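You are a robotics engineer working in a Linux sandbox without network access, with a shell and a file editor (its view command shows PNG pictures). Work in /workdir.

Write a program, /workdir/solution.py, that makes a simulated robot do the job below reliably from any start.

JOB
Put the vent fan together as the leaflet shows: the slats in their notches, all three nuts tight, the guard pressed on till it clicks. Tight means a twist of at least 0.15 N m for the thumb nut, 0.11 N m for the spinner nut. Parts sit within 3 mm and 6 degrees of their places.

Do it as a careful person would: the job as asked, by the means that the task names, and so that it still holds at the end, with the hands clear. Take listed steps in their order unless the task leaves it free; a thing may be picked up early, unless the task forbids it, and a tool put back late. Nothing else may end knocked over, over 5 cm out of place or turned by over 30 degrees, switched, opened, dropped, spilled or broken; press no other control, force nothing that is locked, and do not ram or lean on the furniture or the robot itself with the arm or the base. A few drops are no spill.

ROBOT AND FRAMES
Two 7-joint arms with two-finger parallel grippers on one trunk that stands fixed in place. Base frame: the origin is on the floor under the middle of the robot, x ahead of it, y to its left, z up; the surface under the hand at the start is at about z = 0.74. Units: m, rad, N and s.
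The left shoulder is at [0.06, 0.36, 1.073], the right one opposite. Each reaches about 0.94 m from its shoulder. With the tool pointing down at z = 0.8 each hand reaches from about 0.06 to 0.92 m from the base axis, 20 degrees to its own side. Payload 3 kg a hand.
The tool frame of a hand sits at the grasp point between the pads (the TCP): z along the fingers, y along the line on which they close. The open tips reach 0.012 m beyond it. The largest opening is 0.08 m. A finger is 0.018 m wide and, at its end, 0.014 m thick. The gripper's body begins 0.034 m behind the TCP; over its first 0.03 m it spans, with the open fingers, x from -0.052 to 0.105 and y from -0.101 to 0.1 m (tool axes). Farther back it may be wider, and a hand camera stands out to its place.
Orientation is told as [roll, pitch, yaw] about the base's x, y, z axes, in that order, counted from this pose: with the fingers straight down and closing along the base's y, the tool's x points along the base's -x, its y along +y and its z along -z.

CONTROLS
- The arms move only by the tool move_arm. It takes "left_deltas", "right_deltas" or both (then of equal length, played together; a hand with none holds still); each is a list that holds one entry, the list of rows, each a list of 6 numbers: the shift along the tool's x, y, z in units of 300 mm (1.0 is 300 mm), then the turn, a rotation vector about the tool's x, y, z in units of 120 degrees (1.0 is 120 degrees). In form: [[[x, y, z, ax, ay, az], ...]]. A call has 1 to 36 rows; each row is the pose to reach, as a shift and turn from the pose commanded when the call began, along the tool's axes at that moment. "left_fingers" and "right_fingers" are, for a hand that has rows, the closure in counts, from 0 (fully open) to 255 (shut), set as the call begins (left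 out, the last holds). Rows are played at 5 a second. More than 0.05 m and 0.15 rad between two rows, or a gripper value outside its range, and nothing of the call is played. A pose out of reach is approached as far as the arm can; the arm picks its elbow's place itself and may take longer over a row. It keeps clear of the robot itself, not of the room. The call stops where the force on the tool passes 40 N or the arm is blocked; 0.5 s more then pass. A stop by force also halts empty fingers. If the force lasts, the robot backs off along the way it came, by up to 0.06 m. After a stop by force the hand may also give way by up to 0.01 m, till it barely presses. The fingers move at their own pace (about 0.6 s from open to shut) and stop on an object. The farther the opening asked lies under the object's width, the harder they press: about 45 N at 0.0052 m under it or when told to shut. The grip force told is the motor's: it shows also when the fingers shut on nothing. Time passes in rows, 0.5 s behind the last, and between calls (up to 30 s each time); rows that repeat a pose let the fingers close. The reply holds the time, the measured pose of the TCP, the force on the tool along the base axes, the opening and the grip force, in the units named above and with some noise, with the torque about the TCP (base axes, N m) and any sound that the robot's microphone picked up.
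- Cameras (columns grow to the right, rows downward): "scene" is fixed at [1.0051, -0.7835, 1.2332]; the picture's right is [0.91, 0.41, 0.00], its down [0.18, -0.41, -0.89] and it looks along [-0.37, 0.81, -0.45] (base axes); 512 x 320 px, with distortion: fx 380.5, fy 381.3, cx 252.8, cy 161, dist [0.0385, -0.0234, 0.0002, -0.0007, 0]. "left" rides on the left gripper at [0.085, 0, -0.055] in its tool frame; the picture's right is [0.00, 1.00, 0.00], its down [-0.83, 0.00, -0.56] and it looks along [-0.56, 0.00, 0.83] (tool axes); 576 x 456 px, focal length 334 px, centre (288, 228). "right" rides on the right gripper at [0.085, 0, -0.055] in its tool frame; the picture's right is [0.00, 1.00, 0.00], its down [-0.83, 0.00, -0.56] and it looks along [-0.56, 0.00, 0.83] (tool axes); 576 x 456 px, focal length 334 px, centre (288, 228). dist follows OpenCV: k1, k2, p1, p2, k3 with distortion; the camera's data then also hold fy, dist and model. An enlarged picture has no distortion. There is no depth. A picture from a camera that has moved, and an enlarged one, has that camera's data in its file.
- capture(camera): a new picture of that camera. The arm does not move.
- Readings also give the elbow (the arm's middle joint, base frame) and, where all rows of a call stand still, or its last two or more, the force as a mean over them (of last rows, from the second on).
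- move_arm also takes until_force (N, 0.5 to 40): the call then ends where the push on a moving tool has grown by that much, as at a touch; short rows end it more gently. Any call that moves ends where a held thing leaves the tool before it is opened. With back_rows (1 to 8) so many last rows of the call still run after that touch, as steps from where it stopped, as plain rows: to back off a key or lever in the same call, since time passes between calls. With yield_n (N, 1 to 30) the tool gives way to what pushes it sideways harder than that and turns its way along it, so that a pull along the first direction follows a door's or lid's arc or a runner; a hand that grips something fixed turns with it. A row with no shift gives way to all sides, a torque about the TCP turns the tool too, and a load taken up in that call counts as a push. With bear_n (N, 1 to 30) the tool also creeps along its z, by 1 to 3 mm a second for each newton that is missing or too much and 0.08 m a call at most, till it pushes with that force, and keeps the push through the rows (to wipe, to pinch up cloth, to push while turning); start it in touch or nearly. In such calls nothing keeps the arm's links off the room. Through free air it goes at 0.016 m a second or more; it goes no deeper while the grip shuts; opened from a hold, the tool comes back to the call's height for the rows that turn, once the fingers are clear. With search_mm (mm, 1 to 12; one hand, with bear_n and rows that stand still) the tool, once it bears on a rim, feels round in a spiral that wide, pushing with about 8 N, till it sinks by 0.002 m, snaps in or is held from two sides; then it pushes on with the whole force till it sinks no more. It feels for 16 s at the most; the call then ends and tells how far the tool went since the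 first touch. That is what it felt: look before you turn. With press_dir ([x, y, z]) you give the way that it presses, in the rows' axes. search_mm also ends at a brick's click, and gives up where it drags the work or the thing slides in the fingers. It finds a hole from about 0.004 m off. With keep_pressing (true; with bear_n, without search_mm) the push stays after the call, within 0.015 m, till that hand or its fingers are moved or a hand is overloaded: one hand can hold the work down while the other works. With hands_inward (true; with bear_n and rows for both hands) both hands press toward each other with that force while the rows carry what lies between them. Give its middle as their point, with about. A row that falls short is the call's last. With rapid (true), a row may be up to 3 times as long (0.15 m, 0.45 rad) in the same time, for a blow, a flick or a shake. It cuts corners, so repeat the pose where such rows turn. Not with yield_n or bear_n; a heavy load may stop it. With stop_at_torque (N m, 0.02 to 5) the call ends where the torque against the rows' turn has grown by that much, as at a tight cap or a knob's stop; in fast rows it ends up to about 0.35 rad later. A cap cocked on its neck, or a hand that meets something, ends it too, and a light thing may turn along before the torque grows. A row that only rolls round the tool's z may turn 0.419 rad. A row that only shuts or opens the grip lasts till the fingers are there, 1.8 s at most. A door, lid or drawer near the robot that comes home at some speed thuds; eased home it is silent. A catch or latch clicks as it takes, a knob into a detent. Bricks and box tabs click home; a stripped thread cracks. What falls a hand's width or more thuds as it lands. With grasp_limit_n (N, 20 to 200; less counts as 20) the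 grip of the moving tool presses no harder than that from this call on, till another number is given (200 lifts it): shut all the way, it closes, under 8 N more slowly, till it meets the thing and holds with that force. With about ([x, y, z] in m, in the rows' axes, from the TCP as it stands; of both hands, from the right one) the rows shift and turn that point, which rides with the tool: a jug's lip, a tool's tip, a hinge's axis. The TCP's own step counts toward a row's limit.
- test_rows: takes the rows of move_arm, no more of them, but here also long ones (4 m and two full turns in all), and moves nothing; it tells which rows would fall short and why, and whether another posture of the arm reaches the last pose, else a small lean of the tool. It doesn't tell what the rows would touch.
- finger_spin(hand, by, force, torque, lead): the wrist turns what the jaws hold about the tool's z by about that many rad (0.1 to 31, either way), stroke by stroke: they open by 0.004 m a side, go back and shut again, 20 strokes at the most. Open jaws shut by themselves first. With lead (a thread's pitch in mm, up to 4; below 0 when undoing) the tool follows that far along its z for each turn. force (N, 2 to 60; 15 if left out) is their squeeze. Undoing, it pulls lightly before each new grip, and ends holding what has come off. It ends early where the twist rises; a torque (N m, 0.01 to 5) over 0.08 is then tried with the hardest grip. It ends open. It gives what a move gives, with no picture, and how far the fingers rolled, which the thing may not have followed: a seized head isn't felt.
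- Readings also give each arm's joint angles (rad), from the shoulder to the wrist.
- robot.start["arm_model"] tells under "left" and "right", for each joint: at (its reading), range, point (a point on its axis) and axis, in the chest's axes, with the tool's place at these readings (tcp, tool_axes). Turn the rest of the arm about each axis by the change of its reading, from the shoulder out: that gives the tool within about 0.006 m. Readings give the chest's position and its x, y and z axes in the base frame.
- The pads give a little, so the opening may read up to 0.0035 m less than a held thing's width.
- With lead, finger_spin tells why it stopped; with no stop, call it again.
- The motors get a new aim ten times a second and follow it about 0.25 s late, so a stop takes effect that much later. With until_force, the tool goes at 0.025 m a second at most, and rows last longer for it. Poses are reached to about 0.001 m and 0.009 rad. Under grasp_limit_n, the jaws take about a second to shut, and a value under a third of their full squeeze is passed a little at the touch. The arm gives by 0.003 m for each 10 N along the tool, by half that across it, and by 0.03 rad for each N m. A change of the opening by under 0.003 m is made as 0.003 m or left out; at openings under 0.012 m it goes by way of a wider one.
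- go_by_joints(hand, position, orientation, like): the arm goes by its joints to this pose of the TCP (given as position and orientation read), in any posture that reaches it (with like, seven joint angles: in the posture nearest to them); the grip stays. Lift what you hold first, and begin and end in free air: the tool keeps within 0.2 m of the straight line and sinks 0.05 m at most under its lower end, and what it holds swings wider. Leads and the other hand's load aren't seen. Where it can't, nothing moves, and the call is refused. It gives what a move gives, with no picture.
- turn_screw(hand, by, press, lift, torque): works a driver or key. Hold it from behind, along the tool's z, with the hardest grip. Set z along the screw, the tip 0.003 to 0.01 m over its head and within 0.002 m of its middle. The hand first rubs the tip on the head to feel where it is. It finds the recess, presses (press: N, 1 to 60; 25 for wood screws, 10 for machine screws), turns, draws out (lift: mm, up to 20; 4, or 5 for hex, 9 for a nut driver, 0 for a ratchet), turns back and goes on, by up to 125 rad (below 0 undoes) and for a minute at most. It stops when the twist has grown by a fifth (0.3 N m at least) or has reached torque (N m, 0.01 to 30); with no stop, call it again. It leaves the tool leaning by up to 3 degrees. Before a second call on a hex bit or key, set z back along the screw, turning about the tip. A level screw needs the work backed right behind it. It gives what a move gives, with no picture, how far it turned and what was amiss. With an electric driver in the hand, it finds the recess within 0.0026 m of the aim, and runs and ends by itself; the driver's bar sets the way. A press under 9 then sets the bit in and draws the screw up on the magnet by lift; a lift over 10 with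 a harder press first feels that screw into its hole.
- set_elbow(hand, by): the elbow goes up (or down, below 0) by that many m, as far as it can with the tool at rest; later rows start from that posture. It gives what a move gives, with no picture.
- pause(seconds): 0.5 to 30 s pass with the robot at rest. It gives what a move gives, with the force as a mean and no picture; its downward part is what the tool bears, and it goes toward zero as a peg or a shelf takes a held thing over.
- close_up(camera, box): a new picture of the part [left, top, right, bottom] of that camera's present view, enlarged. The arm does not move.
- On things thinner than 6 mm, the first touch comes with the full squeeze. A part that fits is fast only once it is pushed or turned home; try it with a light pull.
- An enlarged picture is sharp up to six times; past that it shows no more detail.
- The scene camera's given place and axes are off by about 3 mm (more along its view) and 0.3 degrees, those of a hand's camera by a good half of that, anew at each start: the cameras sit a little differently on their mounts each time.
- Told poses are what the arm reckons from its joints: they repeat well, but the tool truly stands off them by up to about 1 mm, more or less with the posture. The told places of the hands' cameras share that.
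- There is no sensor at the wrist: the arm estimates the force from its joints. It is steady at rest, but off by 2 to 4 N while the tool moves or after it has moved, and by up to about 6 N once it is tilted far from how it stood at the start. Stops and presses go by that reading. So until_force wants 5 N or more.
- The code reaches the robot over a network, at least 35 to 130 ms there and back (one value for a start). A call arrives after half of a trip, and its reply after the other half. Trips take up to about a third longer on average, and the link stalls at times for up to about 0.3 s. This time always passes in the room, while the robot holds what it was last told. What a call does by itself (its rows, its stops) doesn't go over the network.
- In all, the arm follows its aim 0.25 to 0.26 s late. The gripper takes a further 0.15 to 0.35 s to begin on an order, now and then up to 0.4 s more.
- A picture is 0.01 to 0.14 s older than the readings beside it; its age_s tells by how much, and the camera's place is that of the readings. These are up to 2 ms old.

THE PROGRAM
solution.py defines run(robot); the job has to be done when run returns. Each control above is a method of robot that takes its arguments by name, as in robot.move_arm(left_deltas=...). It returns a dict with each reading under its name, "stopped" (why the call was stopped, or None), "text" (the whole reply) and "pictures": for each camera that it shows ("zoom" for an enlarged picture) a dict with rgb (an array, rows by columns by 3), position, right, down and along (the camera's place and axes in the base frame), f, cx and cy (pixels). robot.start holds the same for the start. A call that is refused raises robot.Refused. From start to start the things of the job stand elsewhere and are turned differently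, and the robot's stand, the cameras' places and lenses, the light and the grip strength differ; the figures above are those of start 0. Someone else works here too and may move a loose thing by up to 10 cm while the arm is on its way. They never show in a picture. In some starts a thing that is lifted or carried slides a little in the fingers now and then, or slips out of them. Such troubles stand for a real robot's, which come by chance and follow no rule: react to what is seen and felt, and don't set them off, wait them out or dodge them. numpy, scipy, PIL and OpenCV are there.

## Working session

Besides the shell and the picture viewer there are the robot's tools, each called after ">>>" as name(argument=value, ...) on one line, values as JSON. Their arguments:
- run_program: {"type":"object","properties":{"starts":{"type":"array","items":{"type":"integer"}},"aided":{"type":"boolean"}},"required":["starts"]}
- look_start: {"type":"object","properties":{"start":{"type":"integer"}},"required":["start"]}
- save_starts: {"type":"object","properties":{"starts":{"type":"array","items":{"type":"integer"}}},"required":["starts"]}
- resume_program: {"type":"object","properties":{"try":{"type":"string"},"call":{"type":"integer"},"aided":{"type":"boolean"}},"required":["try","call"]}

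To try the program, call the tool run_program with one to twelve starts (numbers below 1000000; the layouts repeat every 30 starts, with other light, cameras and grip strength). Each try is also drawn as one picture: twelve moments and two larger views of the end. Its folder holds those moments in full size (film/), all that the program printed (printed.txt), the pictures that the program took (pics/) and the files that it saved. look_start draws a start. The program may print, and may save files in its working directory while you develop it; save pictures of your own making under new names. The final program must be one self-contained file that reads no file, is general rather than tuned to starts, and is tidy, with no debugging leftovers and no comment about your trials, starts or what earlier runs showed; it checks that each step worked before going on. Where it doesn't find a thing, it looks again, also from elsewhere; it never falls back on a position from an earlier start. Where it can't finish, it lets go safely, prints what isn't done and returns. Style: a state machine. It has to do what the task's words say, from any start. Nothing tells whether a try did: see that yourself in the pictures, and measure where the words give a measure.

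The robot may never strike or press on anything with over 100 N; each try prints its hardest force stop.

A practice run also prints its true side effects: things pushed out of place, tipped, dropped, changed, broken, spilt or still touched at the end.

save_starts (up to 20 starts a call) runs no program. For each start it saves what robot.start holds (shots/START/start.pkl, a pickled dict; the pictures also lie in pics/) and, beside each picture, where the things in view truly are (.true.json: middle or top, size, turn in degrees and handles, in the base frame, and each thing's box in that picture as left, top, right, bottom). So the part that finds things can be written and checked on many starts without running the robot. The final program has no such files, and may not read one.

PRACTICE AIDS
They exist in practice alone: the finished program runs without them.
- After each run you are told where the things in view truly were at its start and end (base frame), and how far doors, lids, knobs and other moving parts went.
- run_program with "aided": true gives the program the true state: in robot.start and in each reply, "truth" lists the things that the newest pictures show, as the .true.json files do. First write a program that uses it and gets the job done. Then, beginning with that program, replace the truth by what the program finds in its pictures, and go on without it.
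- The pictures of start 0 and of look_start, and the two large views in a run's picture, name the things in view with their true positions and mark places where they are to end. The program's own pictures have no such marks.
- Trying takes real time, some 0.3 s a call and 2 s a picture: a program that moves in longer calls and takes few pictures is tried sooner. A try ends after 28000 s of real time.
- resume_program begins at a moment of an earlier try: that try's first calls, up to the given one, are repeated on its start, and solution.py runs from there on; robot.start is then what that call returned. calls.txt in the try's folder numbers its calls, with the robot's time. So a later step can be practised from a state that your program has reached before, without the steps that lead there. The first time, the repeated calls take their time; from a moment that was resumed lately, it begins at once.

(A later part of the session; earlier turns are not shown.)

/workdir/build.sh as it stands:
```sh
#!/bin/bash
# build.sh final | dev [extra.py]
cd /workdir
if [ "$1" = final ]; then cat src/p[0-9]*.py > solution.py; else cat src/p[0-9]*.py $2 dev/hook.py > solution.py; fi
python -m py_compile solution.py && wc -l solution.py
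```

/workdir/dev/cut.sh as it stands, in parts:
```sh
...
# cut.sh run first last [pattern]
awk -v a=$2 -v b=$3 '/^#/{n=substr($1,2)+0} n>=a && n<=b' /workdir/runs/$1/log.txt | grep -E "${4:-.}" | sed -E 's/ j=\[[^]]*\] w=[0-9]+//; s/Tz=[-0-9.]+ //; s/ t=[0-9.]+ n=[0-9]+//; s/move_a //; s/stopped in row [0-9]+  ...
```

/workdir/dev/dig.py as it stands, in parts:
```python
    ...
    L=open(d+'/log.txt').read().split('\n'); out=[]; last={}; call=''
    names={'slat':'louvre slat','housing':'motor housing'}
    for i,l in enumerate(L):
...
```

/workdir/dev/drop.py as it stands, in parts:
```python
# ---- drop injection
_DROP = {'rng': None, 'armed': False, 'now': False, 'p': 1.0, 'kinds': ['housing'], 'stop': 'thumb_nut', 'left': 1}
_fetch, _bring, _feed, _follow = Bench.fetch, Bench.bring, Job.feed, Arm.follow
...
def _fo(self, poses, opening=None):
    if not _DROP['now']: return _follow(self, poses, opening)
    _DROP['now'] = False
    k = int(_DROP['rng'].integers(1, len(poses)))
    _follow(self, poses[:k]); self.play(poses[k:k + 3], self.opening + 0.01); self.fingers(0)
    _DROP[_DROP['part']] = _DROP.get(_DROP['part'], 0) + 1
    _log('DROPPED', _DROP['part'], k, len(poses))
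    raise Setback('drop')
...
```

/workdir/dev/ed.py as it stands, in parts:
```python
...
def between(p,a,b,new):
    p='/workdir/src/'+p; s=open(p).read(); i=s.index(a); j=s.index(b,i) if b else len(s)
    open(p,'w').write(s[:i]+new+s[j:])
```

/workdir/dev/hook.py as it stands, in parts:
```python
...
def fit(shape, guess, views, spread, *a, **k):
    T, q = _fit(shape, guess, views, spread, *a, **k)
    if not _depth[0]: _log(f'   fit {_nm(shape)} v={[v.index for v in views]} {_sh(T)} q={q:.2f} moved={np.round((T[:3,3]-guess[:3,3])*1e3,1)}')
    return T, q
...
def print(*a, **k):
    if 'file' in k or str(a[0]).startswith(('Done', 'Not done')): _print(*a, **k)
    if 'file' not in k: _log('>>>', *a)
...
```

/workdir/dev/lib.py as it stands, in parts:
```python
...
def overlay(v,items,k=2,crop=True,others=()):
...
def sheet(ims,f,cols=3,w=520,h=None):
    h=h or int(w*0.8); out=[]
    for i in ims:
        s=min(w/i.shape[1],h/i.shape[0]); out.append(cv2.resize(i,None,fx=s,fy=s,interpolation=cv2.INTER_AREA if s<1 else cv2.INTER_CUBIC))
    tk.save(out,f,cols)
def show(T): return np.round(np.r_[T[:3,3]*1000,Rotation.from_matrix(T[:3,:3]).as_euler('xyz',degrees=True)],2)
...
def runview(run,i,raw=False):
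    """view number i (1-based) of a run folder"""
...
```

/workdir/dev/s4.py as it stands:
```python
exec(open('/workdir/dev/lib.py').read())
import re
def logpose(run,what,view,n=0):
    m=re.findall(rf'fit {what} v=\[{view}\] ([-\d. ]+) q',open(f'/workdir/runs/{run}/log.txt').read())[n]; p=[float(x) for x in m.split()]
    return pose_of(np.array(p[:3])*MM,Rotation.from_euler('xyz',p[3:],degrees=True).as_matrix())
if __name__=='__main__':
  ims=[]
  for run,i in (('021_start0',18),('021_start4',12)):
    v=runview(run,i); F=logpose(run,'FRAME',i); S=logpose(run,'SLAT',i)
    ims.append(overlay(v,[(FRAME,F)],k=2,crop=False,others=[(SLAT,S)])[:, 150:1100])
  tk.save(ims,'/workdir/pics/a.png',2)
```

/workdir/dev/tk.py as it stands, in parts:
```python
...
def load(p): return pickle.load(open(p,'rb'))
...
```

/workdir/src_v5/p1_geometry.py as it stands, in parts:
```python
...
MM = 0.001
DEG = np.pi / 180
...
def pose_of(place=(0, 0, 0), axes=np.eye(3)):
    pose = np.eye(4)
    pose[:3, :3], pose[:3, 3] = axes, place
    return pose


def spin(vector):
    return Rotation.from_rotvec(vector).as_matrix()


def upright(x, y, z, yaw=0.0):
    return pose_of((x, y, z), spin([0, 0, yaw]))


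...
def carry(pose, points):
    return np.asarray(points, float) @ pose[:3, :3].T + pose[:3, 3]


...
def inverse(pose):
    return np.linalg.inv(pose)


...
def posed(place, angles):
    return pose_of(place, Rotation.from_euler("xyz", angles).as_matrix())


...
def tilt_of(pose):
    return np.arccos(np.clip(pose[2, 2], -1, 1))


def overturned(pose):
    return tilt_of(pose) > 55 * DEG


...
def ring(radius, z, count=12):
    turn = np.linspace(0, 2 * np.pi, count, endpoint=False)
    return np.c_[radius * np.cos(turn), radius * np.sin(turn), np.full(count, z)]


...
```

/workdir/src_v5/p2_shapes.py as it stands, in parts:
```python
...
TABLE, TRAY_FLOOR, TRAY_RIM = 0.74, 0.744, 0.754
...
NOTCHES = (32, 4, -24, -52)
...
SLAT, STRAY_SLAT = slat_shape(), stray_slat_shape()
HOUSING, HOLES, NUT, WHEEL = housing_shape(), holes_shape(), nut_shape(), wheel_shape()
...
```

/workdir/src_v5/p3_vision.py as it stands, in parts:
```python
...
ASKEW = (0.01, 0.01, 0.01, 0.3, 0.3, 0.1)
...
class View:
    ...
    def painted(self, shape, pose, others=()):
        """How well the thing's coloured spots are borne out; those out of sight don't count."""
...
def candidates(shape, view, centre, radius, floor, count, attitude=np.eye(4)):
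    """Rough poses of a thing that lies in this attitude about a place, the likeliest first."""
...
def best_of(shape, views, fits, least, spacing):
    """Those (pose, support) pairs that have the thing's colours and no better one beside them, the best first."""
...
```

```bash
cd /workdir && python dev/dig.py 043
```

```text
043_start120 
  #127 DROP housing 3/17 [.593, -.268, .78] 86.0 0 [.744, .816] | Done: stop
043_start121 
  #127 DROP housing 15/17 [.658, .014, .806] 47.0 4 [.763, .849] | Done: stop
043_start122 slats: slat has moved | 
  #136 DROP housing 13/16 [.539, .008, .8] 49.0 6 [.756, .843] | Done: stop
043_start123 
  #128 DROP housing 8/17 [.538, -.095, .791] 65.0 1 [.752, .83] | housing: housing has slid in fingers | Done: stop
043_start124 housing: right arm was stopped: force on tool passed its limit a | 
  #178 DROP housing 6/18 [.55, -.265, .789] 25.0 5 [.744, .834] | R: met housing | Done: stop
043_start125 
  #127 DROP housing 15/17 [.6, .059, .806] 47.0 5 [.76, .851] | Done: stop
```

```bash
cd /workdir && n=$(grep -n "force on the tool passed" runs/043_start124/log.txt | head -1 | cut -d: -f1); sed -n "$((n-26)),$((n+40))p" runs/043_start124/log.txt | sed -E 's/ w=[0-9]+//; s/ t=[0-9.]+//; s/move_a //; s/Tz=[-0-9.]+ //' | cut -c1-200
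```

```text
   fit SLAT v=[37] 513.5 -49.6 745.8 0.0 0.0 -134.5 q=0.97 moved=[0.1 0.4 0. ]
== housing
#112 L n=16  p=[445.6, 420.8, 1030.1] o=[-0.1, -0.1, -0.2] F=[-0.7, 0.7, -0.3] j=[-0.065, -0.435, -0.091] op=12.9 g=0.0 
#113 R n=11  p=[499.3, -85.8, 979.9] o=[-0.1, 0.1, 0.1] F=[-1.6, -0.6, 0.0] j=[0.291, 0.03, 0.265] op=80.0 g=0.1 
#114 PIC 38 {'camera': 'right'}
   fit FRAME v=[38] 549.8 -85.6 739.4 0.0 -0.0 -44.6 q=0.99 moved=[-0.6  0.9 -0.3]
#115 R n=10  p=[529.6, -371.7, 1029.7] o=[0.1, 0.0, 0.1] F=[0.2, 0.4, 0.4] j=[0.028, -0.182, -0.052] op=80.0 g=0.1 
#116 PIC 39 {'camera': 'right'}
   find HOUSING v=39 [532.7 -377.2 744.1 0.0 0.0 2.6 q=0.93]
   find HOUSING v=39 [533.4 -377.3 740.4 -0.0 0.0 2.1 q=0.53]
   fit HOLES v=[39] 532.7 -377.2 744.1 0.0 0.0 2.6 q=0.92 moved=[-0.1  0.   0. ]
   fit HOLES v=[39] 532.7 -377.2 744.1 0.0 -0.0 92.6 q=0.00 moved=[0. 0. 0.]
#117 R n=14 {'right_fingers': 96} p=[532.6, -376.7, 937.6] o=[0.2, 0.0, 92.5] F=[-0.4, -0.9, 0.4] j=[0.105, -0.012, -0.14] op=49.9 g=0.0 
#118 PIC 40 {'camera': 'right'}
   fit HOUSING v=[40] 531.9 -377.1 744.2 0.0 0.0 2.5 q=0.94 moved=[-0.8  0.1  0.1]
#119 R n=25 {'until_force': 7} p=[531.4, -376.5, 838.1] o=[0.2, 0.0, 92.4] F=[-1.4, -0.5, 2.1] j=[0.089, 0.232, -0.115] op=49.9 g=0.1 
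#120 PIC 41 {'camera': 'right'}
   fit HOUSING v=[41] 531.9 -377.3 744.9 0.0 0.0 2.5 q=0.95 moved=[ 0.  -0.2  0.7]
   fit HOUSING v=[40, 41] 531.9 -377.3 744.8 0.0 0.0 2.5 q=0.93 moved=[ 0.  -0.1  0.7]
#121 R n=2  p=[532.4, -377.3, 839.0] o=[0.2, 0.0, 92.4] F=[-1.2, -0.4, 1.0] j=[0.087, 0.23, -0.115] op=49.9 g=0.1 
#122 R n=14 {'until_force': 7} p=[531.7, -376.8, 786.3] o=[0.2, 0.0, 92.4] F=[-1.2, -0.7, 1.6] j=[0.059, 0.379, -0.079] op=49.9 g=0.0 
#123 R n=1 {'right_fingers': 255} p=[531.7, -376.9, 786.1] o=[0.2, 0.0, 92.4] F=[-1.3, -0.9, 1.4] j=[0.059, 0.379, -0.079] op=41.7 g=32.8 
#124 PIC 42 {'camera': 'right'}
   fit HOUSING v=[42] 531.9 -377.3 744.8 0.0 0.2 2.7 q=0.80 moved=[ 0.3  0.  -0. ]
#125 R n=16  p=[546.6, -123.9, 823.6] o=[0.0, -0.1, 51.6] F=[-1.3, -1.7, -3.6] j=[0.588, 0.407, -0.127] op=41.7 g=32.9 
      TRUTH motor housing [0.546, -0.125, 0.818] 52.0 0 [0.781, 0.854]
#126 R n=3 {'right_fingers': 90} p=[550.3, -83.6, 821.9] o=[0.1, -0.2, 45.2] F=[-0.8, -0.4, -0.1] j=[0.681, 0.457, -0.159] op=51.5 g=0.1 ['stopped in row 3 (right hand): the force on the tool passed i
      TRUTH louvre slat [0.577, -0.115, 0.751] 45.0 0 [0.746, 0.755]
      TRUTH louvre slat [0.558, -0.095, 0.751] 45.0 0 [0.746, 0.755]
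      TRUTH louvre slat [0.518, -0.055, 0.751] 45.0 0 [0.746, 0.755]
      TRUTH motor housing [0.55, -0.097, 0.8] 48.0 6 [0.756, 0.844]
>>> housing: the right arm was stopped: stopped in row 3 (right hand): the force on the tool passed its limit at 40 N (the readings are from after the stop); the commanded pose is now the measured one
== recover
#127 R n=1 {'right_fingers': 255} p=[550.1, -83.8, 821.8] o=[0.1, -0.2, 45.2] F=[-0.4, -0.9, -0.3] j=[0.682, 0.457, -0.161] op=0.0 g=22.8 
      TRUTH louvre frame [0.548, -0.084, 0.755] 45.0 0 [0.74, 0.77]
      TRUTH louvre slat [0.577, -0.113, 0.751] 45.0 0 [0.746, 0.755]
      TRUTH louvre slat [0.557, -0.094, 0.751] 45.0 0 [0.746, 0.755]
      TRUTH louvre slat [0.538, -0.074, 0.751] 45.0 0 [0.746, 0.755]
      TRUTH louvre slat [0.518, -0.054, 0.751] 46.0 0 [0.746, 0.755]
      TRUTH motor housing [0.541, -0.095, 0.8] 49.0 6 [0.756, 0.844]
#128 R n=1 {'right_fingers': 223} p=[550.2, -83.8, 821.8] o=[0.1, -0.2, 45.2] F=[-0.3, -0.7, -0.3] j=[0.682, 0.457, -0.161] op=10.1 g=0.0 
#129 R n=5  p=[550.2, -83.5, 890.2] o=[0.0, -0.2, 45.2] F=[-1.1, -1.2, -0.3] j=[0.696, 0.309, -0.182] op=10.1 g=0.0 
== retrieve
#130 R n=8  p=[499.8, -124.7, 980.5] o=[0.2, 0.0, -0.1] F=[-0.3, 0.0, -0.7] j=[0.756, -0.026, -0.265] op=10.1 g=0.1 
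#131 PIC 43 {'camera': 'right'}
#132 R n=4  p=[500.1, -43.1, 979.6] o=[0.0, 0.1, -0.1] F=[-1.9, -1.1, 0.2] j=[0.81, 0.098, -0.188] op=10.1 g=0.1 
#133 PIC 44 {'camera': 'right'}
   askew HOUSING v=[43, 44]
#134 R n=8  p=[515.1, -269.0, 980.2] o=[0.1, 0.1, -0.1] F=[-0.7, -0.6, 1.4] j=[0.567, -0.129, -0.372] op=10.1 g=0.1 
#135 PIC 45 {'camera': 'right'}
#136 R n=4  p=[514.8, -188.5, 979.8] o=[0.0, 0.1, -0.1] F=[-1.1, -0.9, -0.1] j=[0.635, -0.059, -0.274] op=10.1 g=0.1 
#137 PIC 46 {'camera': 'right'}
   askew HOUSING v=[45, 46]
#138 R n=8  p=[530.4, -412.4, 980.4] o=[0.1, 0.1, -0.1] F=[-0.9, 0.0, 0.1] j=[0.483, -0.113, -0.595] op=10.1 g=0.0 
#139 PIC 47 {'camera': 'right'}
#140 R n=4  p=[530.3, -331.8, 980.4] o=[0.0, 0.1, -0.1] F=[-0.6, -1.3, -0.6] j=[0.546, -0.113, -0.485] op=10.1 g=0.1 
#141 PIC 48 {'camera': 'right'}
   askew HOUSING v=[47, 48]
#142 R n=7  p=[499.6, -125.7, 979.6] o=[0.0, 0.1, -0.1] F=[-1.7, -0.6, -0.2] j=[0.714, -0.024, -0.225] op=10.1 g=0.1 
#143 PIC 49 {'camera': 'right'}
#144 R n=4  p=[499.5, -45.9, 979.5] o=[0.0, 0.1, -0.1] F=[-0.8, -1.6, 0.3] j=[0.768, 0.091, -0.15] op=10.1 g=0.0 
#145 PIC 50 {'camera': 'right'}
   askew HOUSING v=[49, 50] [544.5 -96.4 764.5 -6.0 0.1 49.1 q=0.93]
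#146 R n=20 {'right_fingers': 96} p=[529.4, -83.4, 957.3] o=[0.0, 6.1, 139.1] F=[-1.3, -0.3, 0.4] j=[0.646, 0.127, -0.094] op=49.9 g=0.1 
#147 PIC 51 {'camera': 'right'}
   fit HOUSING v=[51] 543.5 -96.3 764.6 -6.0 0.1 49.1 q=0.85 moved=[-1.1  0.1  0.1]
#148 R n=25 {'until_force': 7} p=[536.6, -89.9, 857.2] o=[0.1, 6.1, 139.0] F=[0.0, -0.6, 0.2] j=[0.665, 0.337, -0.134] op=49.9 g=0.1 
```

```bash
cd /workdir && tail -22 dev/lib.py; for s in 120 121 122 123 124 125; do grep -h "askew" runs/043_start$s/log.txt | cut -c1-100; echo; done
```

```text
np.set_printoptions(suppress=True,linewidth=200)
def calib(v):
    f=v.fingers; r=find_mount(v); v.fingers=f; return r
def startmount(s,h):
    st=pickle.load(open(f'/workdir/shots/{s}/start.pkl','rb')); return calib(View(st['pictures'][h],st[h+'_position'],.08,MOUNT))[0]
FLAT=(.01,.01,.001,1e-6,1e-6,.1); ROUND=(.01,.01,.001,1e-6,1e-6,1e-6)
from PIL import Image
_BAL={}
def runview(run,i,raw=False):
    """view number i (1-based) of a run folder"""
    d=glob.glob(f'/workdir/runs/{run}')[0]; V=pickle.load(open(d+'/views.pkl','rb')); meta,place,op,mount,*bal=V[i-1]
    if bal: bal=bal[0]
    elif raw: bal=np.ones(3)
    else:
        k=2 if np.allclose(mount,V[1][3]) else 4
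        if (d,k) not in _BAL: w=runview(run,k,True); _BAL[d,k]=find_balance(w,find_tray(w))
        bal=_BAL[d,k]
    for f in sorted(glob.glob(d+'/pics/*.json')):
        if f.endswith('true.json'): continue
        j=json.load(open(f))
        if np.allclose(j['position'],meta['position'],atol=1e-6) and abs(j['f']-meta['f'])<1e-6 and j.get('age_s')==meta.get('age_s',j.get('age_s')):
            v=View({**meta,'rgb':np.array(Image.open(f[:-4]+'png').convert('RGB'))},place,op,mount,bal); v.index=i; v.bal=bal; return v
   askew HOUSING v=[43, 44] [593.4 -268.8 743.9 -0.0 -0.1 85.4 q=0.96]


   askew HOUSING v=[47, 48] [535.4 3.5 764.7 0.0 6.4 49.6 q=0.73]

   askew HOUSING v=[43, 44] [539.3 -94.4 755.4 0.7 -1.1 64.8 q=0.94]

   askew HOUSING v=[43, 44]
   askew HOUSING v=[45, 46]
   askew HOUSING v=[47, 48]
   askew HOUSING v=[49, 50] [544.5 -96.4 764.5 -6.0 0.1 49.1 q=0.93]
   askew HOUSING v=[59, 60] [550.6 -260.4 753.7 5.2 -2.1 25.0 q=0.96]
   askew HOUSING v=[63, 64] [551.4 -260.5 753.9 5.2 -2.0 25.0 q=0.96]
```

```bash
cd /workdir && for s in 121 125; do n=$(grep -n "DROPPED" runs/043_start$s/log.txt | head -1 | cut -d: -f1); sed -n "$((n)),$((n+16))p" runs/043_start$s/log.txt | grep -v "slat" | cut -c1-130; echo; done
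cat > dev/h1.py <<'EOF'
exec(open('/workdir/dev/lib.py').read())
import time
vs=[runview('043_start124',i) for i in (43,44)]
centre=np.array([0.55,-0.084]); floors=TABLE+MM*np.array([2,14,26,40,56,70,84])
for fl in floors:
    for v in vs:
        out=[]
        for g in candidates(HOUSING,v,centre,0.12,fl,6):
            p,q=fit(HOUSING,g,vs,ASKEW,5*MM); out.append(f'{show(g)[[0,1,5]].round()}>{q:.2f}')
        print(round(fl,3),v.index,*out)
T=posed((0.5445,-0.0964,0.7645),np.radians([-6,0.1,49.1]))
print(fit(HOUSING,T,vs,ASKEW,5*MM)[1],[v.painted(HOUSING,T) for v in vs])
sheet([overlay(v,[(HOUSING,T)],crop=False,k=1) for v in vs],'/workdir/pics/h1.png',2)
EOF
python dev/h1.py
```

```text
DROPPED housing 15 17
>>> housing: drop
== recover
#128 move_a R t=210.7 n=1 {'right_fingers': 255} p=[663.2, 18.9, 816.2] o=[0.1, -0.1, 45.8] F=[0.7, 0.5, 3.4] Tz=0.09 j=[0.66, 0.8
#129 move_a R t=214.7 n=17  p=[641.9, -245.0, 804.8] o=[0.0, 0.0, 89.6] F=[1.2, -1.9, -4.2] Tz=0.09 j=[0.222, 0.555, -0.024] w=305
      TRUTH motor housing [0.642, -0.252, 0.794] 91.0 4 [0.751, 0.838]
#130 move_a R t=216.5 n=6 {'until_force': 7} p=[643.1, -244.7, 789.5] o=[0.4, 0.1, 89.6] F=[1.8, -0.9, -1.7] Tz=0.29 j=[0.216, 0.5
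      TRUTH motor housing [0.643, -0.252, 0.78] 91.0 0 [0.744, 0.816]
#131 move_a R t=217.3 n=1  p=[642.1, -244.9, 790.3] o=[-0.1, -0.1, 90.1] F=[1.3, -0.4, -2.3] Tz=0.06 j=[0.213, 0.588, -0.017] w=31
      TRUTH motor housing [0.642, -0.252, 0.781] 92.0 0 [0.744, 0.817]
#132 move_a R t=219.0 n=1 {'right_fingers': 96} p=[642.2, -244.9, 790.3] o=[-0.1, -0.1, 90.1] F=[0.8, -1.3, 0.9] Tz=0.1 j=[0.213, 
      TRUTH motor housing [0.642, -0.252, 0.78] 92.0 0 [0.744, 0.816]
#133 move_a R t=220.8 n=6  p=[641.9, -244.5, 890.3] o=[-0.1, -0.1, 90.1] F=[2.2, -0.8, -0.5] Tz=-0.07 j=[0.206, 0.379, -0.01] w=31
#134 move_a R t=224.2 n=14  p=[557.2, -420.2, 1029.8] o=[0.3, 0.0, 0.0] F=[0.2, 1.5, 0.8] Tz=0.15 j=[0.119, -0.093, -0.237] w=319 
#135 move_a L t=227.4 n=13  p=[612.9, 18.4, 978.5] o=[0.2, 0.1, -0.1] F=[-0.9, 1.9, -0.7] Tz=-0.12 j=[0.25, 0.419, 0.344] w=321 op
#136 PIC 43 {'camera': 'left'}

DROPPED housing 15 17
>>> housing: drop
== recover
#128 move_a R t=218.3 n=1 {'right_fingers': 255} p=[604.4, 63.7, 817.3] o=[0.0, -0.2, 45.1] F=[-2.3, -0.6, 0.6] Tz=0.04 j=[0.661, 
#129 move_a R t=222.3 n=17  p=[581.3, -198.6, 805.3] o=[0.3, 0.1, 90.2] F=[0.0, -1.9, -3.7] Tz=0.03 j=[0.195, 0.461, 0.096] w=309 
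      TRUTH motor housing [0.581, -0.205, 0.794] 92.0 5 [0.749, 0.838]
#130 move_a R t=223.8 n=6 {'until_force': 7} p=[581.8, -198.8, 795.5] o=[0.1, 0.1, 90.0] F=[-0.9, -0.1, -0.9] Tz=-0.02 j=[0.197, 0
      TRUTH motor housing [0.582, -0.205, 0.784] 92.0 3 [0.744, 0.824]
#131 move_a R t=224.6 n=1  p=[581.7, -198.8, 796.3] o=[0.1, 0.1, 90.0] F=[-0.6, 0.3, -3.9] Tz=-0.03 j=[0.197, 0.483, 0.093] w=313 
      TRUTH motor housing [0.582, -0.205, 0.785] 92.0 3 [0.745, 0.825]
#132 move_a R t=225.8 n=1 {'right_fingers': 96} p=[581.8, -198.7, 796.4] o=[0.1, 0.1, 90.0] F=[-2.7, 0.6, 2.1] Tz=-0.04 j=[0.197, 
      TRUTH motor housing [0.581, -0.205, 0.78] 92.0 0 [0.744, 0.816]
#133 move_a R t=227.5 n=6  p=[581.4, -198.9, 890.5] o=[0.1, 0.1, 90.0] F=[0.1, -3.5, -0.3] Tz=-0.11 j=[0.168, 0.269, 0.131] w=316 
#134 move_a R t=230.9 n=14  p=[501.7, -419.7, 1030.5] o=[0.3, -0.2, 0.0] F=[0.5, -0.2, -1.7] Tz=-0.03 j=[-0.066, -0.257, -0.068] w
#135 move_a L t=233.9 n=12  p=[554.2, 63.8, 979.6] o=[0.0, 0.0, -0.1] F=[-0.8, 1.0, -0.8] Tz=-0.14 j=[-0.11, 0.239, 0.675] w=322 o
#136 PIC 43 {'camera': 'left'}

0.742 43 [534. -96.  40.]>0.34 [544. -94.  48.]>0.41 [540. -86.  41.]>0.31 [ 528. -104.   67.]>0.29 [526. -94.  35.]>0.31 [ 536. -104.   48.]>0.36
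0.742 44 [536. -90.  38.]>0.34 [540. -98.  46.]>0.34 [528. -88.  44.]>0.29 [528. -96.  32.]>0.33 [546. -88.  67.]>0.33 [554. -86.  60.]>0.33
0.754 43 [548. -92.  38.]>0.33 [540. -90.  41.]>0.40 [532. -96.  36.]>0.30 [ 540. -100.   43.]>0.32 [ 524. -100.   62.]>0.30 [ 532. -104.   48.]>0.29
0.754 44 [530. -88.  46.]>0.30 [548. -96.  38.]>0.35 [540. -92.  40.]>0.40 [532. -96.  54.]>0.28 [ 522. -100.   62.]>0.28 [554. -78.  59.]>0.28
0.766 43 [538. -92.  38.]>0.44 [ 540. -100.   52.]>0.30 [ 530. -102.   41.]>0.27 [530. -94.  40.]>0.28 [548. -98.  44.]>0.29 [532. -84.  24.]>0.26
0.766 44 [540. -90.  43.]>0.34 [530. -86.  41.]>0.27 [522. -84.  48.]>0.30 [542. -98.  51.]>0.48 [534. -98.  60.]>0.29 [514. -94.  52.]>0.30
0.78 43 [530. -96.  41.]>0.31 [530. -88.  62.]>0.32 [ 538. -100.   44.]>0.26 [ 530. -104.   49.]>0.27 [520. -88.  60.]>0.26 [524. -80.  54.]>0.26
0.78 44 [532. -84.  43.]>0.29 [534. -92.  54.]>0.32 [520. -82.  49.]>0.30 [520. -74.  43.]>0.26 [526. -98.  62.]>0.29 [542. -94.  48.]>0.38
0.796 43 [518. -90.  60.]>0.25 [526. -90.  63.]>0.27 [530. -98.  43.]>0.22 [ 520. -108.   43.]>0.25 [ 510. -114.   41.]>0.27 [524. -82.  48.]>0.26
0.796 44 [512. -66.  38.]>0.25 [526. -82.  40.]>0.24 [512. -86.  48.]>0.27 [534. -86.  38.]>0.22 [514. -94.  52.]>0.28 [518. -76.  44.]>0.25
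0.81 43 [518. -88.  52.]>0.23 [524. -98.  67.]>0.19 [ 508. -116.   36.]>0.21 [526. -90.  38.]>0.22 [510. -94.  56.]>0.22 [ 532. -102.   54.]>0.22
0.81 44 [ 530. -100.   48.]>0.27 [532. -88.  63.]>0.21 [516. -98.  33.]>0.22 [510. -62.  81.]>0.21 [538. -98.  68.]>0.20 [518. -90.  44.]>0.25
0.824 43 [514. -88.  40.]>0.22 [ 518. -104.   65.]>0.19 [ 494. -140.    0.]>0.29 [ 518. -124.   44.]>0.21 [ 508. -128.   75.]>0.21 [498. -78.  32.]>0.21
0.824 44 [522. -82.  67.]>0.22 [514. -94.  48.]>0.21 [526. -94.  54.]>0.23 [476. -68.  24.]>0.23 [532. -86.  44.]>0.19 [530. -78.  51.]>0.22
0.9232125760637669 [np.float32(0.99988306), np.float32(0.657145)]
```

```bash
cd /workdir && grep -l "askew2\?.pkl" dev/*.py; cat dev/e12.py | head -40; grep -l "askew HOUSING" runs/*/log.txt | tr '\n' ' '
```

```text
dev/t10.py
dev/t6.py
dev/t7.py
dev/t8.py
dev/t9.py
def snap(b,cam,name,box=None):
    r=b.r.capture(camera=cam) if box is None else b.r.close_up(camera=cam,box=box)
    p=dict(r['pictures'][cam if box is None else 'zoom'])
    p['reply']={k:v for k,v in r.items() if k!='pictures'}; p['last']={k:v for k,v in b.last.items() if k!='pictures'}
    pickle.dump(p,open(name+'.pkl','wb'))
def run(robot):
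    b=B(robot)
    print('wall',time.time())
    fr=truth(robot,'louvre frame')[0]; F=np.array(fr['centre'][:2]); lf=truth(robot,'fan leaflet')[0]['centre'][0]+0.096
    park={'left':[0.48,0.42,1.0],'right':[0.45,-0.48,1.0]}
    for h in park:
        p,R=b.pose(h); b.move(h,[p[0],p[1],max(p[2],1.03)],R); b.move(h,[*park[h][:2],1.03],ori(0)); b.move(h,park[h],ori(0))
    for h,sg in(('right',-1),('left',1)):
        b.move(h,[lf+0.12,F[1]+sg*0.25,1.03],ori(0),hold=1); snap(b,h,h+'_over')
        b.move(h,[F[0]-0.03,F[1],0.92],ori(0),hold=1)
        for i,yaw in enumerate((0,-sg*90,-sg*180,-sg*90,0,sg*70)):
            R=ori(np.radians(yaw))
            b.move(h,[F[0]-0.03,F[1],0.88],R,hold=2); snap(b,h,f'{h}_cal{i}')
        b.move(h,[F[0]-0.03,F[1],0.88],ori(0),hold=2)
        for w in(0.08,0.04,0.02):
            grip(b,h,cnt(w),3); snap(b,h,f'{h}_fing{int(w*1000)}',[288-125 if w<0.06 else 60,270,288+125 if w<0.06 else 516,456])
        b.move(h,[lf+0.12,F[1]+sg*0.25,1.0],ori(0)); b.move(h,park[h],ori(0))
    # clearance
    C=np.array([max(lf+0.133,0.6),0.0])
    b.move('right',[C[0],C[1]-0.2,0.9],ori(1.57));b.move('right',[C[0],C[1]-0.093,0.86],ori(1.57))
    b.move('left',[C[0],C[1]+0.3,0.9],ori(-1.57))
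    for ryaw in(58,90,122):
      b.move('right',[C[0],C[1]-0.093,0.86],ori(np.radians(ryaw)))
      for lyaw in(-90,90):
        for tilt in(0,10,20,30):
            R=Rot.from_rotvec([-np.radians(tilt),0,0]).as_matrix()@ori(np.radians(lyaw))
            p0,Rc=b.pose('left')
            rv=Rot.from_matrix(Rc.T@R).as_rotvec()
            rows=[[*(Rc.T@(np.array([C[0],C[1]+y,0.83])-p0)/0.3),*(rv/(2*np.pi/3))] for y in np.arange(0.2,0.0,-0.01)]
            t=robot.test_rows(left_deltas=[[[float(x) for x in r] for r in rows]])['text']
            print('CLEAR',ryaw,lyaw,tilt,[l for l in t.split('\n') if 'row' in l][0][:160])
    print('wall',time.time())
runs/026_start6/log.txt runs/028_start2/log.txt runs/028_start7/log.txt runs/029_start0/log.txt runs/029_start1/log.txt runs/029_start11/log.txt runs/030_start33/log.txt runs/043_start120/log.txt runs/043_start122/log.txt runs/043_start123/log.txt runs/043_start124/log.txt 
```

```bash
cd /workdir && cat dev/t10.py; grep -H "askew HOUSING" runs/0{26,28,29,30}*/log.txt | cut -c6-130 | head -30
```

```text
exec(open('/workdir/dev/drops.py').read())
C,out=pickle.load(open('/workdir/dev/askew2.pkl','rb')); ims=[]; S=STRAY_SLAT
for n,((run,a,b,p,c,W),F) in enumerate(zip(C,out)):
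    views=[runview(run,a),runview(run,b)]; tr=c[-1]
    F=[(T,q+.06*(tilt_of(T)<50*DEG)) for T,q in F]
    R=best_of(S,views,F,.6,12*MM)
    o=f'{n} {run[2:3]+run[9:]}:{a} t{tr[2]:.0f} z{tr[0][2]*1e3:.0f} |'; best=None
    for T,q in R[:7]:
        m=S.middle(T); d=np.linalg.norm(m[:2]-tr[0][:2]); e=angles_of(T)/DEG
        if d<.012: o+=f' [r{e[0]:.0f} p{e[1]:.0f} z{m[2]*1e3:.0f} q{q:.2f} d{d*1e3:.0f}]'; best=T if best is None else best
        else: o+=f' {"" if tilt_of(T)<5*DEG else "~"+str(int(tilt_of(T)/DEG))+":"}{q*100:.0f}'
    print(o)
    if best is None or tr[2]>20: ims.append(overlay(views[0],[(S,T) for T,_ in R[:5]],k=3))
sheet(ims,'/workdir/pics/a.png',4,400)
026_start6/log.txt:   askew HOUSING v=[42, 43] [535.5 -353.9 743.9 -0.1 0.1 88.9 q=0.96]
028_start2/log.txt:   askew HOUSING v=[41, 42] [533.5 -245.6 743.1 0.5 0.1 90.0 q=0.97]
028_start7/log.txt:   askew HOUSING v=[41, 42] [534.9 -318.8 744.4 0.2 -0.2 87.3 q=0.82]
029_start0/log.txt:   askew HOUSING v=[85, 86] [597.8 -40.5 764.6 0.0 6.1 51.0 q=0.97]
029_start0/log.txt:   askew HOUSING v=[94, 95] [605.4 -79.4 756.3 0.0 0.1 41.7 q=0.96]
029_start1/log.txt:   askew HOUSING v=[59, 60] [641.3 18.4 763.6 -5.3 0.3 44.5 q=0.92]
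029_start11/log.txt:   askew HOUSING v=[176, 177]
029_start11/log.txt:   askew HOUSING v=[178, 179]
029_start11/log.txt:   askew HOUSING v=[180, 181]
029_start11/log.txt:   askew HOUSING v=[182, 183] [645.6 2.5 764.5 -4.8 -0.4 37.8 q=0.67]
029_start11/log.txt:   askew HOUSING v=[185, 186]
029_start11/log.txt:   askew HOUSING v=[187, 188]
029_start11/log.txt:   askew HOUSING v=[189, 190]
029_start11/log.txt:   askew HOUSING v=[191, 192] [646.0 2.6 764.1 -5.0 -0.6 38.0 q=0.69]
029_start11/log.txt:   askew HOUSING v=[194, 195] [646.6 2.1 764.0 -5.6 0.3 48.3 q=0.93]
030_start33/log.txt:   askew HOUSING v=[41, 42] [531.9 -255.5 743.9 0.1 -0.1 3.1 q=0.97]
```

```bash
cd /workdir && cat > dev/h2.py <<'EOF'
exec(open('/workdir/dev/lib.py').read())
import time
from multiprocessing import Pool
C=[('029_start0',85,598,-40),('029_start0',94,605,-79),('029_start1',59,641,18),('029_start11',176,646,2),('029_start11',182,646,2),('029_start11',185,646,2),('029_start11',191,646,2),('029_start11',194,646,2),
('043_start122',47,535,3),('043_start123',43,539,-94),('043_start124',43,544,-96),('043_start124',49,544,-96),('043_start124',59,551,-260),('028_start7',41,535,-319)]
floors=TABLE+MM*np.array([2,14,26,40,56,70,84])
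def variant(shape,views,rough,plan):
    middle = pose_of(shape.middle(np.eye(4))); fits=list(rough)
    for lean,count,n in plan:
        turns = np.r_[ring(lean * DEG, 0, n), np.outer((0, -8, 8), (0, 0, DEG))]
        leans = [middle @ pose_of(axes=spin(turn)) @ inverse(middle) for turn in turns]
        fits += [fit(shape, pose @ l, views, ASKEW, 5 * MM) for pose, _ in best_of(shape, views, fits, 0.2, 5 * MM)[:count] for l in leans]
    return max(fits,key=lambda p:p[1])
def job(c):
    run,i,x,y=c; vs=[runview(run,i),runview(run,i+1)]; centre=np.array([x,y])*MM+(.01,.01)
    rough=[fit(HOUSING,g,vs,ASKEW,5*MM) for fl in floors for v in vs for g in candidates(HOUSING,v,centre,0.12,fl,6)]
    o=f'{run}:{i} rough {max(q for _,q in rough):.2f}'
    for plan in ([(14,10,4)],[(14,10,4),(6,5,4)],[(14,10,4),(7,5,4),(4,3,4)],[(7,10,4)],[(7,10,8),(4,3,8)]):
        T,q=variant(HOUSING,vs,rough,plan); o+=f' | {q:.2f} t{tilt_of(T)/DEG:.0f}'
    return o
if __name__=='__main__':
    t=time.time()
    with Pool(2) as p:
        for o in p.imap(job,C): print(o,flush=True)
    print(time.time()-t)
EOF
timeout 570 python dev/h2.py
```

```text
029_start0:85 rough 0.97 | 0.97 t6 | 0.97 t6 | 0.97 t6 | 0.97 t6 | 0.97 t6
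029_start0:94 rough 0.96 | 0.96 t0 | 0.97 t0 | 0.96 t0 | 0.96 t0 | 0.96 t0
029_start1:59 rough 0.63 | 0.92 t5 | 0.92 t5 | 0.92 t5 | 0.92 t5 | 0.92 t5
029_start11:176 rough 0.53 | 0.57 t2 | 0.94 t6 | 0.94 t6 | 0.94 t6 | 0.94 t6
029_start11:182 rough 0.55 | 0.55 t1 | 0.91 t6 | 0.91 t6 | 0.91 t6 | 0.91 t6
029_start11:185 rough 0.53 | 0.59 t4 | 0.93 t6 | 0.93 t6 | 0.93 t6 | 0.93 t6
029_start11:191 rough 0.56 | 0.58 t2 | 0.93 t6 | 0.93 t6 | 0.93 t6 | 0.93 t6
029_start11:194 rough 0.55 | 0.56 t3 | 0.93 t6 | 0.93 t6 | 0.93 t6 | 0.93 t6
043_start122:47 rough 0.67 | 0.72 t6 | 0.72 t6 | 0.73 t6 | 0.72 t6 | 0.73 t6
043_start123:43 rough 0.94 | 0.94 t1 | 0.94 t1 | 0.94 t1 | 0.94 t1 | 0.94 t1
043_start124:43 rough 0.48 | 0.59 t3 | 0.92 t6 | 0.92 t6 | 0.92 t6 | 0.92 t6
043_start124:49 rough 0.49 | 0.53 t1 | 0.93 t6 | 0.93 t6 | 0.93 t6 | 0.93 t6
043_start124:59 rough 0.96 | 0.96 t6 | 0.97 t6 | 0.97 t6 | 0.96 t6 | 0.97 t6
028_start7:41 rough 0.81 | 0.81 t0 | 0.81 t0 | 0.82 t0 | 0.81 t0 | 0.82 t0
412.00822854042053
```

```bash
cd /workdir && python - <<'EOF'
exec(open('dev/ed.py').read())
between('p3_vision.py', "    middle = pose_of(shape.middle(np.eye(4)))", "def find_tray", '''    middle, fits = pose_of(shape.middle(np.eye(4))), []
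    for attitude in shape.attitudes:
        tried = [fit(shape, guess, views, ASKEW, 5 * MM) for floor in floors for view in views
                 for guess in candidates(shape, view, centre, radius, floor, 6, attitude)]
        for lean, count in ((14 * DEG, 10), (6 * DEG, 5)):
            turns = np.r_[ring(lean, 0, 4), np.outer((-8, 0, 8), (0, 0, DEG))]
            tried += [fit(shape, pose @ middle @ pose_of(axes=spin(turn)) @ inverse(middle), views, ASKEW, 5 * MM)
                      for pose, _ in best_of(shape, views, tried, 0.2, 5 * MM)[:count] for turn in turns]
        fits += [(pose, support - 0.06 * overturned(pose)) for pose, support in tried]
    return best_of(shape, views, fits, 0.7, 12 * MM)


''')
EOF
cat dev/t9.py; tail -12 dev/drops.py
```

```text
exec(open('/workdir/dev/drops.py').read())
import time,multiprocessing as mp
cv2.setNumThreads(1)
C=dropcases('029_*')+dropcases('030_start35')+dropcases('028_*')+dropcases('031_*')
C=[c for i,c in enumerate(C) if i<28 or c[4][-1][2]>10 or c[4][-1][0][2]>.757]
def job(c):
    run,a,b,p,c,W=c; views=[runview(run,a),runview(run,b)]; t=time.time()
    return find_askew(STRAY_SLAT,views,p[:2],.12,TABLE+MM*np.array([2,14,26])),time.time()-t
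with mp.Pool(2) as P: R=P.map(job,C,1)
print(len(C),np.mean([r[1] for r in R]))
pickle.dump((C,[r[0] for r in R]),open('/workdir/dev/askew2.pkl','wb'))
        for i,l in enumerate(L):
            if l.startswith('DROPPED '+name) or ('held thing left' in l and l.startswith('>>>')): armed=i
            m=re.match(rf'\s+askew {shape} v=\[(\d+), (\d+)\]',l)
            if m and armed is not None:
                hand=[x for x in L[:armed] if x.startswith('#') and ' p=' in x][-1]; p=np.array([float(x)/1000 for x in re.search(r'p=\[([^]]*)\]',hand)[1].split(',')])
                c=[re.search(r'\[([^]]*)\] (\S+) (\S+)',x) for x in L[max(0,armed-14):i] if 'TRUTH' in x and name in x]
                c=[(np.array([float(a) for a in x[1].split(',')]),float(x[2]),float(x[3])) for x in c]
                c=[x for x in c if np.linalg.norm(x[0][:2]-p[:2])<.09]
                fr=[x for x in L[:i] if re.match(r'\s+fit FRAME',x)][-1]; f=[float(x) for x in re.search(r'\] ([-\d. ]+) q',fr)[1].split()]
                if c: out.append((run,int(m[1]),int(m[2]),p,c,upright(f[0]*MM,f[1]*MM,TABLE,f[5]*DEG)))
                armed=None
    return out
```

```bash
cd /workdir && cp dev/askew2.pkl dev/askew_old.pkl && timeout 575 python dev/t9.py && cat > dev/t11.py <<'EOF'
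exec(open('/workdir/dev/drops.py').read())
S=STRAY_SLAT
for f in ('askew_old','askew2'):
    C,out=pickle.load(open(f'/workdir/dev/{f}.pkl','rb')); ok=0; bad=[]; first=0
    for n,((run,a,b,p,c,W),F) in enumerate(zip(C,out)):
        tr=c[-1]; R=[(T,q) for T,q in F if q>.7]
        hit=[(T,q) for T,q in R if np.linalg.norm(S.middle(T)[:2]-tr[0][:2])<.012]
        ok+=bool(hit) and abs(tilt_of(hit[0][0])/DEG-tr[2])<25
        if not hit or abs(tilt_of(hit[0][0])/DEG-tr[2])>=25: bad.append((n,tr[2],[(round(tilt_of(T)/DEG),round(q,2)) for T,q in hit]))
        first+=sum(tilt_of(T)>10*DEG for T,q in R if np.linalg.norm(S.middle(T)[:2]-tr[0][:2])>=.012)
    print(f,len(C),ok,'tilted others',first,bad)
EOF
python dev/t11.py
```

```text
40 25.214718532562255
askew_old 40 37 tilted others 270 [(15, 171.0, [(20, np.float64(0.7)), (17, np.float64(0.7)), (156, np.float64(0.76)), (169, np.float64(0.91)), (169, np.float64(0.91)), (169, np.float64(0.91)), (169, np.float64(0.91)), (169, np.float64(0.91)), (169, np.float64(0.91)), (169, np.float64(0.91)), (169, np.float64(0.91)), (169, np.float64(0.91)), (169, np.float64(0.91)), (169, np.float64(0.91)), (169, np.float64(0.92))]), (16, 156.0, [(11, np.float64(0.75)), (10, np.float64(0.75)), (11, np.float64(0.75)), (11, np.float64(0.74)), (11, np.float64(0.76)), (11, np.float64(0.75)), (11, np.float64(0.74)), (11, np.float64(0.74)), (11, np.float64(0.75)), (11, np.float64(0.74)), (11, np.float64(0.75)), (160, np.float64(0.84)), (160, np.float64(0.84)), (160, np.float64(0.84)), (160, np.float64(0.84)), (156, np.float64(0.77)), (160, np.float64(0.84)), (160, np.float64(0.84)), (160, np.float64(0.84)), (160, np.float64(0.84)), (160, np.float64(0.84))]), (32, 90.0, [(7, np.float64(0.74)), (88, np.float64(0.72)), (88, np.float64(0.72)), (90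, np.float64(0.86)), (90, np.float64(0.86)), (90, np.float64(0.87)), (90, np.float64(0.87)), (102, np.float64(0.72)), (90, np.float64(0.86)), (88, np.float64(0.73)), (102, np.float64(0.71)), (88, np.float64(0.77)), (89, np.float64(0.71)), (102, np.float64(0.72)), (89, np.float64(0.77)), (167, np.float64(0.74)), (166, np.float64(0.72)), (167, np.float64(0.7)), (167, np.float64(0.7))])]
askew2 40 39 tilted others 12 [(17, 0.0, [(34, np.float64(0.83))])]
```

```bash
cd /workdir && cat > dev/t12.py <<'EOF'
exec(open('/workdir/dev/drops.py').read())
S=STRAY_SLAT
C,out=pickle.load(open('/workdir/dev/askew2.pkl','rb')); _,old=pickle.load(open('/workdir/dev/askew_old.pkl','rb'))
run,a,b,p,c,W=C[17]; views=[runview(run,a),runview(run,b)]; tr=c[-1]; print(run,a,tr)
near=lambda F:[(show(T).round().tolist(),round(q,2)) for T,q in sorted(F,key=lambda p:-p[1]) if np.linalg.norm(S.middle(T)[:2]-tr[0][:2])<.012]
print(near(out[17])); print(near(old[17])[:2])
T=[T for T,q in out[17] if np.linalg.norm(S.middle(T)[:2]-tr[0][:2])<.012][0]
for n,((run,a,b,p,c,W),F) in enumerate(zip(C,out)):
    t=c[-1]
    for T2,q in F:
        if tilt_of(T2)>10*DEG and np.linalg.norm(S.middle(T2)[:2]-t[0][:2])>=.012:
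            loc=carry(inverse(W),S.middle(T2))/MM; print(n,'tilt',round(tilt_of(T2)/DEG),'q',round(q,2),'in frame',loc.round(),'true q',[round(q3,2) for T3,q3 in F if np.linalg.norm(S.middle(T3)[:2]-t[0][:2])<.012])
print([carry(upright(x*MM,0,6*MM,-np.pi/2),S.middle(np.eye(4))).round(4)*1e3 for x in NOTCHES])
EOF
python dev/t12.py
```

```text
029_start3 82 (array([ 0.57 , -0.003,  0.796]), 44.0, 0.0)
[([566.0, -1.0, 748.0, 34.0, -0.0, -136.0], np.float64(0.83))]
[([566.0, -1.0, 748.0, 34.0, -0.0, -136.0], np.float64(0.83)), ([566.0, -1.0, 748.0, 34.0, -0.0, -136.0], np.float64(0.83))]
2 tilt 34 q 0.86 in frame [42. -0. 16.] true q [np.float64(0.92)]
3 tilt 17 q 0.83 in frame [-13.   1.  12.] true q [np.float64(0.83)]
3 tilt 167 q 0.74 in frame [41.  0.  7.] true q [np.float64(0.83)]
6 tilt 173 q 0.8 in frame [21. -1. 12.] true q [np.float64(0.86), np.float64(0.71)]
6 tilt 87 q 0.73 in frame [-70.  58.   9.] true q [np.float64(0.86), np.float64(0.71)]
14 tilt 19 q 0.71 in frame [-119.  291.   26.] true q [np.float64(0.95)]
17 tilt 165 q 0.8 in frame [-22.  12.  12.] true q [np.float64(0.83)]
19 tilt 162 q 0.8 in frame [-22.  12.  10.] true q [np.float64(0.95)]
20 tilt 157 q 0.79 in frame [-22.  12.  10.] true q [np.float64(0.9)]
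31 tilt 21 q 0.86 in frame [-14.  -1.  14.] true q [np.float64(0.87)]
31 tilt 77 q 0.71 in frame [33. -1. 21.] true q [np.float64(0.87)]
38 tilt 168 q 0.82 in frame [40. -1.  9.] true q [np.float64(0.93)]
[array([41.2,  0. , 10.5]), array([13.2,  0. , 10.5]), array([-14.8,   0. ,  10.5]), array([-42.8,   0. ,  10.5])]
```

```bash
cd /workdir && sed -i "s/'kinds': \['housing'\], 'stop': 'thumb_nut'/'kinds': ['thumb nut', 'fan wheel', 'spinner nut', 'guard'], 'stop': None/" dev/drop.py && sed -i "s/self.play(poses\[k:k + 3\], self.opening + 0.01); self.fingers(0)/self.play(poses[k:k + 1], self.opening + 0.008); self.play([self.aim] * 3); self.fingers(0)/" dev/drop.py && sed -i "s/names={'slat':'louvre slat','housing':'motor housing'}/names={'slat':'louvre slat','housing':'motor housing','guard':'finger guard'}/" dev/dig.py && ./build.sh dev dev/drop.py
```

```text
1653 solution.py
```

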